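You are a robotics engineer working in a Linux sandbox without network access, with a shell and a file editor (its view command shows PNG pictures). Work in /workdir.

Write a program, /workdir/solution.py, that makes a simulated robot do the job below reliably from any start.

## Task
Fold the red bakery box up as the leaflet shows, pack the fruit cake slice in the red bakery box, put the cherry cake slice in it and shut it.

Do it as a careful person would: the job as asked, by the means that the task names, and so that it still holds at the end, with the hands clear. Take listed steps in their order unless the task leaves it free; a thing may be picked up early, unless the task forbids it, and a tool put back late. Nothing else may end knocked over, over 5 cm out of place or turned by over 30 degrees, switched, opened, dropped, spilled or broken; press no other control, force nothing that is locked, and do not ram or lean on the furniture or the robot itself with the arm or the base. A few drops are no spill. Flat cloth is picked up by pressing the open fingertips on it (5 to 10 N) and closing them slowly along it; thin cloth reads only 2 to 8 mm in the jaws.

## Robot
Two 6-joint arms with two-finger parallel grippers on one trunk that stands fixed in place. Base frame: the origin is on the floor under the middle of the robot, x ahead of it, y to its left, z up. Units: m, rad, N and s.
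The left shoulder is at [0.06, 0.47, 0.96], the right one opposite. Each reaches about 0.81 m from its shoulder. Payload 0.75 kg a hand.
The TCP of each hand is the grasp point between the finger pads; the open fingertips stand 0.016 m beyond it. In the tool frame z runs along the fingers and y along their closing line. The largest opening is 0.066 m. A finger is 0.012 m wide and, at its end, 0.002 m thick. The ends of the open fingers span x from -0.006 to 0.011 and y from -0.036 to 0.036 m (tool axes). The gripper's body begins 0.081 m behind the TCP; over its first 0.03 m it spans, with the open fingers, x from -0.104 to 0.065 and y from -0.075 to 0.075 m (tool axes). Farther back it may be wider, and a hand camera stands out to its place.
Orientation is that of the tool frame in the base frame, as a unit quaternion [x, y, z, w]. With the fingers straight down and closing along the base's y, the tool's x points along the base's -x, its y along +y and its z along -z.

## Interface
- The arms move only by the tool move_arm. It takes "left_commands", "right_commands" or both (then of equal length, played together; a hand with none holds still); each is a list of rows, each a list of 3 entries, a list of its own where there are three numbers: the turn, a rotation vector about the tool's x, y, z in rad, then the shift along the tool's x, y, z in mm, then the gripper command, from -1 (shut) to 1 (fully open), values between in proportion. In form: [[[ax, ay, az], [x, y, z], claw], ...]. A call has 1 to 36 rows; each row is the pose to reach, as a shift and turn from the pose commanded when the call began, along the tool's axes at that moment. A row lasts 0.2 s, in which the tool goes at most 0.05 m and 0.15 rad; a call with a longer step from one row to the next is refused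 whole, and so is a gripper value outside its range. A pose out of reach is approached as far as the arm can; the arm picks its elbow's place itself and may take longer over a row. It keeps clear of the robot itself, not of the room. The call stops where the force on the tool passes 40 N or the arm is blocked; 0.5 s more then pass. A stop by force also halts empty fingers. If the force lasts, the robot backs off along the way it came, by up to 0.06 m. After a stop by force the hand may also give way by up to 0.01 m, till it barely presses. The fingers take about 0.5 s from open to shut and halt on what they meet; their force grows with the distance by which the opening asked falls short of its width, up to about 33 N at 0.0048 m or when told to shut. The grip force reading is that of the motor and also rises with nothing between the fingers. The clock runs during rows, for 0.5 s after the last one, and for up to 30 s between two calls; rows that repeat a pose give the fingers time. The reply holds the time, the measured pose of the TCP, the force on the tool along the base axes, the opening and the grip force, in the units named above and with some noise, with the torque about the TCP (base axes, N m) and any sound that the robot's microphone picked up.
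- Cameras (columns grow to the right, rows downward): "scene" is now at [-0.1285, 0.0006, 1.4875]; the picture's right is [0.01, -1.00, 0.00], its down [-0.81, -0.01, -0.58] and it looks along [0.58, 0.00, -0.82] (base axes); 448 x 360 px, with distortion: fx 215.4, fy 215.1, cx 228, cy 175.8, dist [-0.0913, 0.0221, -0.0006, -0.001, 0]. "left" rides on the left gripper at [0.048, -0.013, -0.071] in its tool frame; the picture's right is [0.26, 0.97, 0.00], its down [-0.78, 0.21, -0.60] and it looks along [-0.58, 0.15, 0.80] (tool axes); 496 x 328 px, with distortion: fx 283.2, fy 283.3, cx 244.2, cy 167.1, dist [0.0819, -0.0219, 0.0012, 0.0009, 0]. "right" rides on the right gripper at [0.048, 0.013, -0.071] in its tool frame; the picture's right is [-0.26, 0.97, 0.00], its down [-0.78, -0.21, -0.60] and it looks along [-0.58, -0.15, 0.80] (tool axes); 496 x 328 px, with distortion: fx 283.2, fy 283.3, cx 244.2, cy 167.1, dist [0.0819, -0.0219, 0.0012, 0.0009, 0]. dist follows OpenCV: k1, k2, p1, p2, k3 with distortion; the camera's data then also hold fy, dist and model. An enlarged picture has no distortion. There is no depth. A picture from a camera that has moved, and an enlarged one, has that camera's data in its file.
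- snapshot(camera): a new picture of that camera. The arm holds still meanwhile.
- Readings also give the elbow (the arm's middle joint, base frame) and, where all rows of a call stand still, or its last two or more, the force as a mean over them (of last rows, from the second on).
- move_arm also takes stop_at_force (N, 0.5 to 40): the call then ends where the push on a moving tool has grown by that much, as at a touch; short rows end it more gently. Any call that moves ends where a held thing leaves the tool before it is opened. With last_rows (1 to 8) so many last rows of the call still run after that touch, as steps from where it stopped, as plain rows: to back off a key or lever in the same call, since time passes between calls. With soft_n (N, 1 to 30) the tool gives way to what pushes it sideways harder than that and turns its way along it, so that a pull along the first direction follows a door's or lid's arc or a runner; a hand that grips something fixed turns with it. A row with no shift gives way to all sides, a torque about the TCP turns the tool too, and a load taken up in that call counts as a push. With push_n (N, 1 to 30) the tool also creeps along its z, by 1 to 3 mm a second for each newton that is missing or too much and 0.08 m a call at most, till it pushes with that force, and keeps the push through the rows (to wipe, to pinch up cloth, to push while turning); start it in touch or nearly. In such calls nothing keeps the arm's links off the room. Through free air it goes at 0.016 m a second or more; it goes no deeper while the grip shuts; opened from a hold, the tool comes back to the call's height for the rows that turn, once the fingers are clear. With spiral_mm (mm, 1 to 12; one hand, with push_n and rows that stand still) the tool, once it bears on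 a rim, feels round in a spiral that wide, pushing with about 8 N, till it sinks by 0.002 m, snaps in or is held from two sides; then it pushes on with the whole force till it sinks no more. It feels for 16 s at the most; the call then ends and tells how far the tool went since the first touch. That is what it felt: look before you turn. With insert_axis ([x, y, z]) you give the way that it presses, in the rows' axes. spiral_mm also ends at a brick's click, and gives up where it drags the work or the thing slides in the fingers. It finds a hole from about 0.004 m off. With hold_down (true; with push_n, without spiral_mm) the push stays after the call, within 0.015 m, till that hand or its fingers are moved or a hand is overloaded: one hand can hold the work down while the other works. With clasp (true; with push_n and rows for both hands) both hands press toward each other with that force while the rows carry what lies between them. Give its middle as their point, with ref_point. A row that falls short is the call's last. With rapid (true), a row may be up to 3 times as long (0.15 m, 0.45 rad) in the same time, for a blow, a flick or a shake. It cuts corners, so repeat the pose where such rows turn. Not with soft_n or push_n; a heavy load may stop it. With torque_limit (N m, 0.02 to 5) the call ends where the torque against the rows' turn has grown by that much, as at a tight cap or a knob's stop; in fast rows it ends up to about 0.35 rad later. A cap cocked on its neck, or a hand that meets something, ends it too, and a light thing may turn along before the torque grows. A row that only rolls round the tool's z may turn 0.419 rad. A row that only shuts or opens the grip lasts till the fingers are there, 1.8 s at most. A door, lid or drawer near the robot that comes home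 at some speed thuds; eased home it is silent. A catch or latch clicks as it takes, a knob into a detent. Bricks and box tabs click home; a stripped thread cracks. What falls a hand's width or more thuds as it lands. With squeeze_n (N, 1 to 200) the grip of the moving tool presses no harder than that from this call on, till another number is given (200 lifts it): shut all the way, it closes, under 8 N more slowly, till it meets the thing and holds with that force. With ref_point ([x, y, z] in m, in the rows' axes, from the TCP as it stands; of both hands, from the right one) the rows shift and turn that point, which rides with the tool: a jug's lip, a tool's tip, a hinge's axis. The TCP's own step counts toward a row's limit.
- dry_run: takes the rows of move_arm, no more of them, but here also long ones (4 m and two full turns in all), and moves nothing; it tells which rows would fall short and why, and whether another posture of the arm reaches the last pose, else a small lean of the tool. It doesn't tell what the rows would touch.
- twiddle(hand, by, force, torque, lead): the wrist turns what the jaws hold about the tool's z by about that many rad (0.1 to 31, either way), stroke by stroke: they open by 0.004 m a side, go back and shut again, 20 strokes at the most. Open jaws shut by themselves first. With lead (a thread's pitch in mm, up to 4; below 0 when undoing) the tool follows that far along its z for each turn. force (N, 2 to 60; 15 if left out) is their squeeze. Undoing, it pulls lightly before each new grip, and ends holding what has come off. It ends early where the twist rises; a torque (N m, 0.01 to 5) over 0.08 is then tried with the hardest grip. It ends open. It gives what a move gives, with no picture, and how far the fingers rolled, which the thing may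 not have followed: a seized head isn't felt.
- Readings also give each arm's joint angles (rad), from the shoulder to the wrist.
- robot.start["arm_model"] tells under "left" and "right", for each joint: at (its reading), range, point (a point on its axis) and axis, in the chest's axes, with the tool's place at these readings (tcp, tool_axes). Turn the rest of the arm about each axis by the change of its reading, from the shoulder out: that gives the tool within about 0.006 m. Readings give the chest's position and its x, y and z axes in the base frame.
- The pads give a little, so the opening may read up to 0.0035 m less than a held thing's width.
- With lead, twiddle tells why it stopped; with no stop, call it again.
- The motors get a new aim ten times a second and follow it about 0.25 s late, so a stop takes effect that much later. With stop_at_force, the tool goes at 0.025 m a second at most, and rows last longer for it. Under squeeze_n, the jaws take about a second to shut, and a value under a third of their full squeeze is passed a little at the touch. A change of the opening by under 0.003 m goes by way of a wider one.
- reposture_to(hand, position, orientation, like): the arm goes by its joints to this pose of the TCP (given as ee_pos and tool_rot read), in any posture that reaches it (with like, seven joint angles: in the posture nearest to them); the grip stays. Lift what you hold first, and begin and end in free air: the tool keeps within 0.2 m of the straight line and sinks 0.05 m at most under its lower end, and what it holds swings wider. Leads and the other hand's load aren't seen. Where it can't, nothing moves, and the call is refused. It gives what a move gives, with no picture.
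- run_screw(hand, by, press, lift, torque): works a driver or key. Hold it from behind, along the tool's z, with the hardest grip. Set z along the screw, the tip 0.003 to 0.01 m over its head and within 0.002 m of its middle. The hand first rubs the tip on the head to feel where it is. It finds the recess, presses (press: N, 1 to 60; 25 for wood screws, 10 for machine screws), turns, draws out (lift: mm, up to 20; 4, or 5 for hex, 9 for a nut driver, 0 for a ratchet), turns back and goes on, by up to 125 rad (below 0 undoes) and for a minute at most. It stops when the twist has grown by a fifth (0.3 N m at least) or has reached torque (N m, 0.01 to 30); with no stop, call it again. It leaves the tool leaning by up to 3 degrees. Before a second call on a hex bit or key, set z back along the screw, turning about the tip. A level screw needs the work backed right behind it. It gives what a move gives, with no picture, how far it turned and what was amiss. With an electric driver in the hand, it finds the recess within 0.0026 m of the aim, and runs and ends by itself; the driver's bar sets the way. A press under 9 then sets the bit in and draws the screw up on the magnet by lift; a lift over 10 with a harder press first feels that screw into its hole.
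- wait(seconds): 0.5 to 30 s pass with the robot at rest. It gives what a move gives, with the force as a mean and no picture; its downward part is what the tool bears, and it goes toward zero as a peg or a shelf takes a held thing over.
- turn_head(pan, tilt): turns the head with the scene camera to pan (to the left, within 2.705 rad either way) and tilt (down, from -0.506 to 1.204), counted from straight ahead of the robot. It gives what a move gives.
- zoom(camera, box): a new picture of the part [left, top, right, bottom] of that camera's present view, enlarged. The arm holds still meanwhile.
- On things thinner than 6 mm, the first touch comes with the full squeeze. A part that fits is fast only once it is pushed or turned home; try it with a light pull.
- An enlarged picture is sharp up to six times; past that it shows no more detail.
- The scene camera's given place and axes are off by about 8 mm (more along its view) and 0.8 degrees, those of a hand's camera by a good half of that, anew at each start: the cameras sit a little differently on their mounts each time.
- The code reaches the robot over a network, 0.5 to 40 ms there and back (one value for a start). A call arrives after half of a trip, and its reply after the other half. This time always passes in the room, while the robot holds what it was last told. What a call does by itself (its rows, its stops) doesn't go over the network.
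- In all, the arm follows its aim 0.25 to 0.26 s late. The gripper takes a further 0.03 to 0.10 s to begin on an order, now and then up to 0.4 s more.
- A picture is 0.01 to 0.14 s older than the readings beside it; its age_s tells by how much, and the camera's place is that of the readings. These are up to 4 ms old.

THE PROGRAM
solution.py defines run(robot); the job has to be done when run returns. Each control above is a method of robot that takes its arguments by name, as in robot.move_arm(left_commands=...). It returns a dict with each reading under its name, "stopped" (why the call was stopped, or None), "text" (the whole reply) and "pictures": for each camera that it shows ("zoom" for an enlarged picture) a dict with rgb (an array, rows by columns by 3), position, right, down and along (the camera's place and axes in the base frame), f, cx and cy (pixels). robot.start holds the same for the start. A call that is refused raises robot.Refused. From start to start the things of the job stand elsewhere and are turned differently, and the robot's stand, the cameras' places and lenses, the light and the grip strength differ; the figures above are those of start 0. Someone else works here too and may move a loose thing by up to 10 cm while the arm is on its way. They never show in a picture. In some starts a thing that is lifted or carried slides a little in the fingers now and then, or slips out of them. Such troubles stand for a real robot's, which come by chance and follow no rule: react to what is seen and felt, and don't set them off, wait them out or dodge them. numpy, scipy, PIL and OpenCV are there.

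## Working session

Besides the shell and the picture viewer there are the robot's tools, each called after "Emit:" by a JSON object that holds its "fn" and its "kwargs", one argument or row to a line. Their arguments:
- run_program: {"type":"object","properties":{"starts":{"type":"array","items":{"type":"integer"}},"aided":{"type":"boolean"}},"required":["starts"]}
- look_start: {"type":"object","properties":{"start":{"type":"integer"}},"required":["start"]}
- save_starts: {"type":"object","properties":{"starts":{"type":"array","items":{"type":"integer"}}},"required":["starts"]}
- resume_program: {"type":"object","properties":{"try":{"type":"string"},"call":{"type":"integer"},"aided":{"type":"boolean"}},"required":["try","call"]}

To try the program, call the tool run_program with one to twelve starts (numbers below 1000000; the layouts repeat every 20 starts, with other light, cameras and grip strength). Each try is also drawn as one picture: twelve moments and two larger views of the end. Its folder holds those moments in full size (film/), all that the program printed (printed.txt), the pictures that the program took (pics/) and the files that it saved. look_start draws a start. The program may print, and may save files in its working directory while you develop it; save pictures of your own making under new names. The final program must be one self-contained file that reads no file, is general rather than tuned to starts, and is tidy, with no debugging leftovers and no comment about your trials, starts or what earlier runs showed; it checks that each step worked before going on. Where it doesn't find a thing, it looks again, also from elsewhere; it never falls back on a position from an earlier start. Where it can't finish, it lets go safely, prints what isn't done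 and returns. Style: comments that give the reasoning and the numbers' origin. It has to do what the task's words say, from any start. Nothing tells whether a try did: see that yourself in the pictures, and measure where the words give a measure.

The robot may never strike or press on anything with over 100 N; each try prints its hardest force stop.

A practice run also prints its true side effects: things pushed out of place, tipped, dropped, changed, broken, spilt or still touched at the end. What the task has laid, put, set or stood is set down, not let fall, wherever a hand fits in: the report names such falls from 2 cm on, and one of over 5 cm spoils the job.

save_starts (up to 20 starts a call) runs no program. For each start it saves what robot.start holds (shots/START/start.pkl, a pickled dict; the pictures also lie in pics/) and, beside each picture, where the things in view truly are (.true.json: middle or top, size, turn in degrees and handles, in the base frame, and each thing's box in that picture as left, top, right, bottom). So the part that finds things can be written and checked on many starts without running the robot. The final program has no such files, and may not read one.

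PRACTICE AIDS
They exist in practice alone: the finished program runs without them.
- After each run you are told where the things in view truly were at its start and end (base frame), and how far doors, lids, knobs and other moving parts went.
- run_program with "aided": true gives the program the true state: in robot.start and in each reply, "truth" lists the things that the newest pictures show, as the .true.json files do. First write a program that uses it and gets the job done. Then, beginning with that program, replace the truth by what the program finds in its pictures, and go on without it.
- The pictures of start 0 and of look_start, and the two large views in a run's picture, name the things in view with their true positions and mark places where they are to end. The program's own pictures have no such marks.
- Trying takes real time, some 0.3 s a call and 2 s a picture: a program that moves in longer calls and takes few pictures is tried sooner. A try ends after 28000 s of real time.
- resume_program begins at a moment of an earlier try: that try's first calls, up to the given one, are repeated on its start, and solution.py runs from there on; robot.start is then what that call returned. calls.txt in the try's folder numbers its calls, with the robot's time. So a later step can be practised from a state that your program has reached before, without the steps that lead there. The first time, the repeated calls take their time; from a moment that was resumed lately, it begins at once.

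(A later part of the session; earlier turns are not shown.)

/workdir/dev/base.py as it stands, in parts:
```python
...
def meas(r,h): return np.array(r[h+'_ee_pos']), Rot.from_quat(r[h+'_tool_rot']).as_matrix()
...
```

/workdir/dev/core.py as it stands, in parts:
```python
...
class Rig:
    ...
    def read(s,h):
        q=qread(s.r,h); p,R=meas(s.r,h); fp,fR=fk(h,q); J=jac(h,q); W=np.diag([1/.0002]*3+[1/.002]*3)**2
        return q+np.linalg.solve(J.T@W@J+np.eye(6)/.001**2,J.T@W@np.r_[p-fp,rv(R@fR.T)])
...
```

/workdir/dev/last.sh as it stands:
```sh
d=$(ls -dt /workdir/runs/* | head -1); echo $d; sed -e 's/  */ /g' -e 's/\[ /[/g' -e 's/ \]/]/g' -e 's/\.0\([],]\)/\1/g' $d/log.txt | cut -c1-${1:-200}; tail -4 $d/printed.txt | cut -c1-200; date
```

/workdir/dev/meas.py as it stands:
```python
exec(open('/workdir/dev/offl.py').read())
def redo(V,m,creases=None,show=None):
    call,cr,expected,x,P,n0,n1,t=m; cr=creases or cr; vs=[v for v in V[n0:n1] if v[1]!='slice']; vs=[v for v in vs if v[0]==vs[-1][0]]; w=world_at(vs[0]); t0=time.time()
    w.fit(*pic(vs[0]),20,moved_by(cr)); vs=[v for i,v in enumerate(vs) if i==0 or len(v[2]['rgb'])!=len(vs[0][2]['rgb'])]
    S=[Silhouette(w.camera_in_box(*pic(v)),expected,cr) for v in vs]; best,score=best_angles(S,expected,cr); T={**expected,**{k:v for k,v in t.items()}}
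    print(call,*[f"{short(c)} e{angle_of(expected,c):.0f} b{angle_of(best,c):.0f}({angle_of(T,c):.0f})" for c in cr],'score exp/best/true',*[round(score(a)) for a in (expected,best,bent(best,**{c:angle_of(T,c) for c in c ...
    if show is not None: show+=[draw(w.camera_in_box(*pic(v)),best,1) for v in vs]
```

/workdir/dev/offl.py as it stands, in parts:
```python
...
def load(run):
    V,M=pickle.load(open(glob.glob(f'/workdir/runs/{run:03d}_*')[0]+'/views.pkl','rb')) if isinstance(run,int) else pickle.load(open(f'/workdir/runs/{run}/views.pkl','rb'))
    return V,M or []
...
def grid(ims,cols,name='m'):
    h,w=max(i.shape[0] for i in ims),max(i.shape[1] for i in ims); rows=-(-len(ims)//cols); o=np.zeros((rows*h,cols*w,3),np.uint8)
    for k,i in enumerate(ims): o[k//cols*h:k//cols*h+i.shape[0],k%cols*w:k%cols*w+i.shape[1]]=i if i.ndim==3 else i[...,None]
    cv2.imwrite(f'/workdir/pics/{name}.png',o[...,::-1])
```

```bash
cd /workdir; sh dev/last.sh 200
```

```text
/workdir/runs/069_start0
#81 plan r1.5/g20/az90t37[95,-109,30] l0.2/g33/az0t0[-76,0,27] 1s
#86 to[-76 0 27] sideR=81 sideL=79 <r 381 116 z1 4 t0> <f 536 -107 z20 -56 t0> <c 613 -61 z20 -63 t0> l[-78 -18 30] F[1 -4 5] w35.7
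#87 grip sideL=89 l[-77 -17 29] F[3 -3 6] w2.2
#88 to[-76 0 27] l[-77 -17 29] F[1 -3 10] w2.1
!! 90 right hand out of reach, approached as far as the arm can: row 4 (row 4: joint 5 at its end (1 is at the shoul
>> folding front earR: a pose was out of reach
#93 to[-77 -17 79] sideL=79 l[-76 -17 80] F[0 2 -8] w23.8
#96 t127 measured sideR 80(81) [382. 120. 4.] 
#97 t127 measured sideL 77(79) [382. 120. 4.] 
#98 t127 measured feR 1(-0) [382. 120. 4.] 
#99 t127 measured feL -1(-1) [382. 120. 4.] 
#100 t127 measured front -1(0) top 1(-0) inner 1(-0) [382. 120. 4.] 
#101 plan r1.4/g20/az90t37[95,-109,30] l0.2/g33/az0t0[-76,0,27] 1s
#106 to[-76 0 27] l[-77 0 28] F[2 -2 4] w35.7
#107 grip sideL=89 l[-77 0 27] F[4 -3 8] w1.9
#108 to[-76 0 27] l[-77 0 27] F[4 -4 12] w1.8
#110 to[110 -109 27] r[109 -110 29] F[-17 -14 6] w0.0
#111 to[53 -46 38] sideR=74 feR=131 r[51 -46 37] F[-15 -18 4] w0.0
#113 to[53 -134 82] feR=76 r[52 -133 80] F[13 13 -6] w0.0
#114 to[-76 0 92] sideL=79 l[-77 -1 92] F[-1 1 -7] w35.7
#117 t150 measured sideR 73(73) feR 75(76) [382. 121. 4.] 
== folding front earR #117 t150 real 120
#117 plan r0.6/g19/az90t12[-101,-109,28] l0.5/g33/az0t0[36,36,3] 2s
#123 to[36 36 15] l[37 39 14] F[3 -2 5] w0.0
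#124 to[36 36 3] l[35 40 3] F[0 2 20] w0.0
#126 to[-117 -108 25] r[-116 -109 27] F[-6 -12 4] w0.0
#127 to[-53 -47 39] sideL=124 <r 386 114 z1 5 t0> r[-53 -48 39] F[-12 -21 4] w0.0
#129 to[-56 -116 92] sideL=79 feL=4 r[-56 -118 94] F[10 16 -4] w0.0
#132 t175 measured sideL 78(79) feL 3(4) [386. 119. 6.] 
#132 plan r0.6/g21/az60t12[-96,-110,29] l-0.9/g34/az0t0[36,36,3] 2s
#135 to[-112 -111 26] r[-111 -110 26] F[-5 -12 4] w0.0
!! 136 stopped in row 7 (right hand): the force on the tool passed its limit at 40 N (the readings are from after the
>> folding front earL: stopped in row 7 (right hand): the force on the tool passed its limit at 40 N (the readings are from after the stop); the commanded pose is now the measured one
#139 to[45 49 54] sideL=84 feL=8 <r 416 130 z2 13 t0> l[46 50 55] F[0 2 -8] w0.0
#140 to[-59 -76 73] sideL=79 r[-58 -77 73] F[10 18 -5] w0.0
#143 t192 measured sideR 72(73) [417. 136. 14.] 
#144 t192 measured sideL 78(79) [417. 136. 13.] 
#145 t192 measured feR 75(76) [417. 136. 13.] 
#146 t192 measured feL 8(8) [417. 136. 13.] 
#147 t192 measured front 0(0) top 1(1) inner 1(1) [417. 136. 13.] 
#148 plan r0.9/g18/az60t22[-92,-111,30] l0.2/g33/az0t0[76,0,27] 2s
#153 to[76 0 27] l[75 0 27] F[4 -3 4] w35.8
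#154 grip sideR=89 l[74 -1 26] F[0 0 8] w1.8
#155 to[76 0 27] l[74 0 26] F[7 -5 11] w1.7
#157 to[-108 -113 27] r[-107 -113 27] F[-6 -12 4] w0.2
#158 to[-53 -47 39] sideL=88 feL=143 r[-52 -48 40] F[-10 -20 3] w0.2
#160 to[-65 -120 89] sideL=77 feL=82 r[-66 -120 90] F[10 14 -4] w0.2
#161 to[76 0 92] sideR=82 l[77 1 94] F[-2 2 -7] w35.7
#164 t215 measured sideL 76(77) feL 80(82) [414. 135. 13.] 
== folding front earL #164 t215 real 192
#164 plan r2.4/g20/az90t8[-42,-163,3] l0.6/g24/az0t0[76,25,27] 13s
#184 t259 measured front 49(50) top 26(45) inner 25(2) [411. 136. 12.] feR=80 front=50 top=45 <r 411 130 z2 12 t0>
== raising the front wall #184 t259 real 240
#193 moved l0.4/g29/az0t0[76,0,27] [380. 100. 4.] [378. 101. 4.] <r 378 96 z2 4 t0>
#184 plan r2.1/g22/az63t22[-35,-74,78] l0.3/g30/az0t0[76,12,27] 11s
!! 206 heard: click, click
#212 t294 measured front 90(90) [378. 96. 4.] sideR=90 sideL=89 feR=90 feL=90 front=90 top=79 inner=100 <r 377 90 z2 3 t0>
== locking the front wall #212 t294 real 275
#212 plan l0.9/g22/az-90t12[87,109,33] r0.5/g33/az90t10[-76,-12,27] 0s
#227 t313 measured beR 79(80) [380. 95. 4.] beR=80
== folding back earR #227 t313 real 299
#227 plan l1.6/g18/az-120t44[-103,108,32] r-0.9/g33/az90t10[-76,-12,27] 2s
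#236 t330 measured beL 78(80) [379. 94. 4.] beL=80
== folding back earL #236 t330 real 321
#236 plan l1.1/g35/az0t0[-12,-71,29] 0s
#249 t354 measured back 37(37) lid 5(6) [377. 95. 4.] beR=84 beL=84 top=72 inner=107 back=37 lid=6
== raising the back wall #249 t354 real 349
#249 plan l0.5/g30/az-90t40[0,237,114] r3.2/g4/az0t0[-50,-71,29] 6s
#263 t381 measured back 44(45) lid 17(17) flap 1(-1) [377. 94. 4.] back=45 lid=17
== creasing the lid #263 t381 real 384
#263 plan l-0.5/g15/az-134t37[101,162,131] r-0.9/g20/az0t0[-50,-71,29] 0s
#272 t394 measured back 44(44) lid 15(17) wingR 54(53) [376. 94. 4.] wingR=53
#272 plan l1.6/g4/az-90t40[69,160,133] r-0.9/g20/az0t0[-50,-71,29] 0s
#282 t410 measured back 41(45) lid 22(17) wingR 91(93) [373. 96. 6.] wingR=93 <r 372 90 z1 6 t0>
== folding wingR #282 t410 real 432
#282 plan l0.1/g24/az-27t46[-101,162,130] r-0.9/g20/az0t0[-50,-71,29] 0s
#291 t426 measured back 4(41) lid 69(16) wingL 50(52) [374. 97. 6.] back=41 wingL=52
#291 plan l1.1/g35/az0t0[-12,-71,29] 0s
#304 t452 measured top 77(70) back 42(40) lid 12(15) [370. 101. 6.] <r 370 95 z1 6 t0>
#304 plan l1.6/g4/az-90t46[-70,172,125] r0.5/g32/az90t10[-76,-12,27] 0s
#320 t472 measured feR 89(82) front 86(51) top 78(49) inner 105(62) back 40(45) lid 22(16) wingL 88(88) [375. 97. 4.] feR=82 feL=86 beR=80 front=51 top=49 inner=62 back=45 wingL=88 <r 373 91 z1 3 t0>
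== folding wingL #320 t472 real 510
#320 plan l0.4/g34/az-90t27[0,191,181] r-0.9/g33/az90t10[-76,-12,27] 0s
#323 to[0 191 181] sideR=83 l[-2 192 181] F[2 0 7] w35.6
#325 grip l[-2 191 179] F[-2 2 4] w1.3
#326 to[0 256 28] beL=80 back=0 lid=1 flap=104 l[-1 255 29] F[-12 6 3] w1.4
#327 to[0 77 212] sideL=92 beL=89 back=55 lid=26 flap=48 <r 382 76 z7 -5 t4> l[10 91 206] F[-14 35 -10] w2.7
#329 to[0 213 202] sideL=88 beL=80 back=14 flap=51 <r 378 86 z1 3 t0> l[0 214 202] F[1 1 -9] w36.0
#332 t494 measured feR 89(80) front 86(51) top 78(48) inner 105(60) back 14(14) lid 10(26) flap 53(51) [379. 93. 3.] 
#332 plan l1.0/g35/az0t0[-12,-71,29] 0s
#333 to[-76 -23 91] sideL=80 feL=82 r[-77 -25 91] F[7 16 -4] w36.2
#337 to[-12 -71 29] feR=76 feL=75 front=28 top=55 lid=11 <r 376 106 z17 3 t12> l[-13 -76 37] F[3 -5 4] w35.9
#338 grip front=5 top=36 inner=48 back=9 <r 375 147 z2 3 t0> l[-13 -71 28] F[-2 2 4] w2.0
#339 to[-12 119 142] sideR=79 front=47 top=49 inner=56 back=42 lid=17 <r 368 251 z42 2 t34> l[-15 116 137] F[-8 0 7] w2.0
#341 to[-12 -71 29] front=8 top=31 inner=51 back=13 lid=11 <r 375 147 z2 3 t1> l[-11 -71 31] F[14 -20 -5] w2.0
#342 to[-12 -71 84] front=16 top=39 l[-12 -70 86] F[-2 2 -7] w35.8
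#345 t519 measured sideL 86(78) feR 89(76) feL 90(77) front 86(16) top 78(39) inner 105(51) back 41(12) lid -6(11) [377. 146. 15.] 
== folding the flap #345 t519 real 579
slice fit [-4. 1. 4.5] 0.34
#348 cherry [613. -55. -63.] 10 
slice fit [-0. 3. 7.5] 0.31
#349 fruit [538. -101. -56.] 10 
#354 to[-76 0 27] l[-76 -2 28] F[2 -2 6] w35.7
#355 grip sideL=89 <r 373 159 z1 11 t0> l[-76 -2 27] F[3 -4 8] w2.0
#356 to[-111 -103 27] <r 360 36 z2 -2 t0> l[-111 -103 29] F[-7 15 2] w1.9
#357 to[-111 -103 92] sideL=79 l[-111 -103 94] F[0 2 -8] w35.9
#359 moved l0.3/g25/az0t0[-76,0,27] [360. 40. -2.] [355. 57. 5.] 
#350 plan r3.0/g15/az105t23[170,-172,19] 11s
slice fit [8. -1. -1.5] 0.27
#363 to[173 -179 19] r[172 -179 20] F[-19 -11 5] w65.7
#364 grip r[174 -178 20] F[-14 -8 4] w40.2
#365 to[30 2 77] <f 385 64 z74 -86 t1> r[31 2 77] F[-11 -16 1] w34.6
#366 to[30 2 10] back=7 <f 383 64 z13 -86 t0> r[29 3 15] F[-3 -5 10] w33.9
#367 grip beR=76 r[28 2 10] F[-1 0 6] w55.3
#368 to[30 2 87] r[29 2 88] F[0 1 -6] w55.3
slice fit [-4. 1. 3.] 0.33
#371 cherry [615. -54. -63.] 10 
slice fit [2. 11. -4.5] 0.25
#372 fruit [386. 69. -84.] 3.0 
== packing the fruit cake slice #373 t553 real 615
slice fit [0. 6. 0.] 0.31
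#375 cherry [615. -54. -63.] 10 
slice fit [-0. -1. 0.] 0.17
#379 to[242 -146 38] r[242 -146 37] F[3 1 5] w0.3
#380 to[242 -146 31] r[243 -145 33] F[3 1 6] w0.3
#381 to[242 -146 29] r[243 -146 32] F[0 -1 7] w0.3
#382 to[242 -146 27] r[243 -145 32] F[2 2 7] w0.3
#383 to[242 -146 26] r[243 -145 31] F[-1 -2 7] w0.3
#384 to[242 -146 24] r[244 -145 31] F[-16 -15 9] w0.3
#385 to[140 -182 77] <c 517 -109 z20 -64 t0> r[140 -181 77] F[2 2 -8] w0.3
slice fit [-6. -2. 0.] 0.33
#388 cherry [517. -103. -63.] 10 
#389 plan r1.6/g14/az109t12[138,-182,18] 0s
slice fit [2. 2. 0.] 0.3
#393 to[140 -183 18] r[142 -183 21] F[1 0 4] w65.7
#394 grip r[140 -183 17] F[2 -1 4] w38.4
#395 grip r[141 -183 17] F[-4 -2 3] w55.4
>> packing the cherry cake slice: the jaws have missed the cherry cake slice
#396 to[144 -193 66] r[145 -193 67] F[0 0 -8] w55.4
#399 t583 measured feR 89(76) feL 86(77) front 86(16) top 79(39) inner 107(51) back 45(7) lid -15(10) flap 56(50) [356. 57. 7.] 
#400 t583 measured feR 89(76) feL 86(77) front 86(16) top 79(39) inner 107(51) back 44(7) lid -15(10) wingR 98(93) [356. 55. 6.] 
#401 t583 measured feR 89(76) feL 86(77) front 86(16) top 79(39) inner 107(51) back 42(7) lid -15(10) wingL 82(88) [356. 49. 6.] 
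slice fit [-4. 0. 0.] 0.25
#404 cherry [520. -102. -63.] 10 
#405 plan r1.3/g14/az111t12[149,-165,18] 0s
slice fit [-0. -1. 0.] 0.31
#409 to[148 -166 18] r[145 -166 18] F[-18 -14 4] w66.1
#410 grip r[147 -164 17] F[-11 -8 2] w38.0
#411 grip r[147 -164 15] F[8 6 2] w54.5
>> packing the cherry cake slice: the jaws have missed the cherry cake slice
#412 to[150 -174 64] r[151 -174 66] F[3 4 -7] w54.5
#415 t599 measured feR 89(76) feL 86(77) beR 82(76) front 86(16) top 79(39) inner 107(51) back 27(7) lid -2(10) flap 49(50) [357. 45. 3.] 
#416 t599 measured feR 89(76) feL 86(77) front 86(16) top 79(39) inner 107(51) back 22(7) lid -1(10) wingR 106(93) [358. 44. 1.] 
#417 t599 measured feR 89(76) feL 86(77) front 86(16) top 79(39) inner 107(51) back 16(7) lid 1(10) wingR 103(93) wingL 80(88) [360. 43. -1.] 
slice fit [-6. -0. 0.] 0.26
#420 cherry [520. -102. -63.] 10 
#421 plan r1.2/g14/az118t12[161,-143,18] 0s
slice fit [-0. -1. 0.] 0.3
#425 to[160 -143 18] r[156 -144 14] F[-18 -13 4] w65.4
#426 grip <c 514 -109 z20 -64 t0> r[156 -144 14] F[-2 -2 5] w37.8
#427 grip r[156 -144 14] F[-14 -11 2] w55.4
>> packing the cherry cake slice: the jaws have missed the cherry cake slice
#428 to[162 -153 63] r[161 -153 65] F[2 4 -8] w55.4
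#431 t616 measured feR 89(76) feL 86(77) front 86(16) top 79(39) inner 107(51) back 12(7) lid 4(10) wingR 100(93) flap 54(50) [361. 43. -1.] 
#432 t616 measured feR 89(76) feL 86(77) beR 76(76) front 86(16) top 79(39) inner 107(51) [362. 43. -1.] 
#433 t616 measured feR 89(76) feL 86(77) beL 80(79) front 86(16) top 79(39) inner 107(51) [362. 43. -1.] 
slice fit [-6. -3. 0.] 0.34
#436 cherry [514. -103. -63.] 10 
#437 plan r1.0/g14/az118t12[156,-142,18] 0s
slice fit [2. 1. 0.] 0.28
#441 to[158 -143 18] r[156 -145 18] F[-12 -9 4] w65.6
#442 grip r[155 -144 14] F[2 0 4] w38.2
#443 grip r[156 -144 14] F[2 0 3] w55.4
>> packing the cherry cake slice: the jaws have missed the cherry cake slice
#444 to[161 -153 63] r[161 -154 63] F[1 1 -8] w55.4
#447 t632 measured feR 89(76) feL 86(77) front 86(16) top 79(39) inner 107(51) back 7(7) lid 10(10) flap 52(50) [362. 43. -1.] 
#448 t632 measured feR 89(76) feL 86(77) beR 76(76) front 86(16) top 79(39) inner 107(51) [362. 43. -1.] 
#449 t632 measured feR 89(76) feL 86(77) beL 80(79) front 86(16) top 79(39) inner 107(51) [362. 43. -1.] 
slice fit [-8. -4. 1.5] 0.31
#452 cherry [512. -105. -64.] 10 
#453 plan r0.8/g14/az117t12[154,-144,18] 0s
slice fit [2. 1. 0.] 0.27
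#457 to[155 -146 18] r[156 -145 19] F[-8 -7 4] w66.0
#458 grip r[156 -143 16] F[12 8 9] w36.8
#459 grip r[156 -143 17] F[-11 -9 2] w54.7
>> packing the cherry cake slice: the jaws have missed the cherry cake slice
#460 to[160 -152 65] r[160 -152 65] F[0 2 -8] w54.7
#463 t649 measured feR 89(76) feL 86(77) front 87(16) top 79(39) inner 107(51) back 7(7) lid 10(10) flap 52(50) [362. 43. -1.] 
#464 t649 measured feR 89(76) feL 86(77) beR 76(76) front 87(16) top 79(39) inner 107(51) [362. 43. -1.] 
#465 t649 measured feR 89(76) feL 86(77) beL 80(79) front 87(16) top 79(39) inner 107(51) [362. 43. -1.] 
slice fit [-6. -4. 0.] 0.3
#468 cherry [514. -104. -63.] 10 
#469 plan r0.9/g14/az118t12[155,-143,18] 0s
slice fit [-0. 1. -1.5] 0.24
#473 to[156 -143 18] r[155 -144 18] F[1 1 4] w65.9
#474 grip <c 511 -110 z20 -65 t0> r[154 -143 16] F[-10 -9 4] w37.1
#475 grip r[154 -143 15] F[-13 -9 4] w54.7
>> packing the cherry cake slice: the jaws have missed the cherry cake slice
#476 to[159 -153 64] r[158 -152 66] F[0 1 -8] w54.7
#479 t665 measured feR 89(76) feL 86(77) front 87(16) top 79(39) inner 107(51) back 7(7) lid 9(10) flap 52(50) [362. 43. -1.] 
#480 t665 measured feR 89(76) feL 86(77) beR 76(76) front 87(16) top 79(39) inner 107(51) [362. 43. -1.] 
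#481 t665 measured feR 89(76) feL 86(77) beL 80(79) front 87(16) top 79(39) inner 107(51) [362. 43. -1.] 
"solution.py", line 2418, in steps
 DBG['step']=i; old=DBG['verbose']; DBG['verbose']=old or any(v in name for v in verbose); s.work(name,*step); DBG['verbose']=old; log(f"== {name} #{DBG['calls']} t{s.reply['time_s']:.0f} real {time.t
 ~~~~~~^^^^^^^^^^^^
 File "solution.py", line 2311, in work
 raise Stuck(reason)
<run_path>.Stuck: the jaws have missed the cherry cake slice

END 744 665.0 {'move_arm': (186, 419), 'zoom': (98, 54), 'snapshot': (100, 52), 'reposture_to': (4, 3), 'wait': (13, 58)} 
packing the cherry cake slice: the jaws have missed the cherry cake slice
packing the cherry cake slice: the jaws have missed the cherry cake slice
packing the cherry cake slice: the jaws have missed the cherry cake slice
packing the cherry cake slice: the jaws have missed the cherry cake slice
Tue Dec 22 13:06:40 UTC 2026
```

```bash
cd /workdir; sed -n '1p;282p;291p' runs/069_start0/calls.txt; cat > /tmp/t4.py <<'E'
exec(open('/workdir/dev/meas.py').read())
V,M=load(69); ims=[]
for m in M:
    if m[0] in(282,291,320): redo(V,m,None,ims)
grid(ims,3)
E
python /tmp/t4.py
```

```text
1 2.6 s move_arm
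282 410.4 s snapshot
291 426.1 s snapshot
282 back e44 b36(45) lid e15 b28(17) wingR e97 b95(93) score exp/best/true 30990 32501 31600 1.8s
291 back e41 b-2(41) lid e22 b76(16) wingL e56 b50(52) score exp/best/true 3043 4672 3534 1.7s
320 back e42 b52(45) lid e12 b6(16) wingL e97 b86(88) score exp/best/true 19618 31311 31678 1.8s
```

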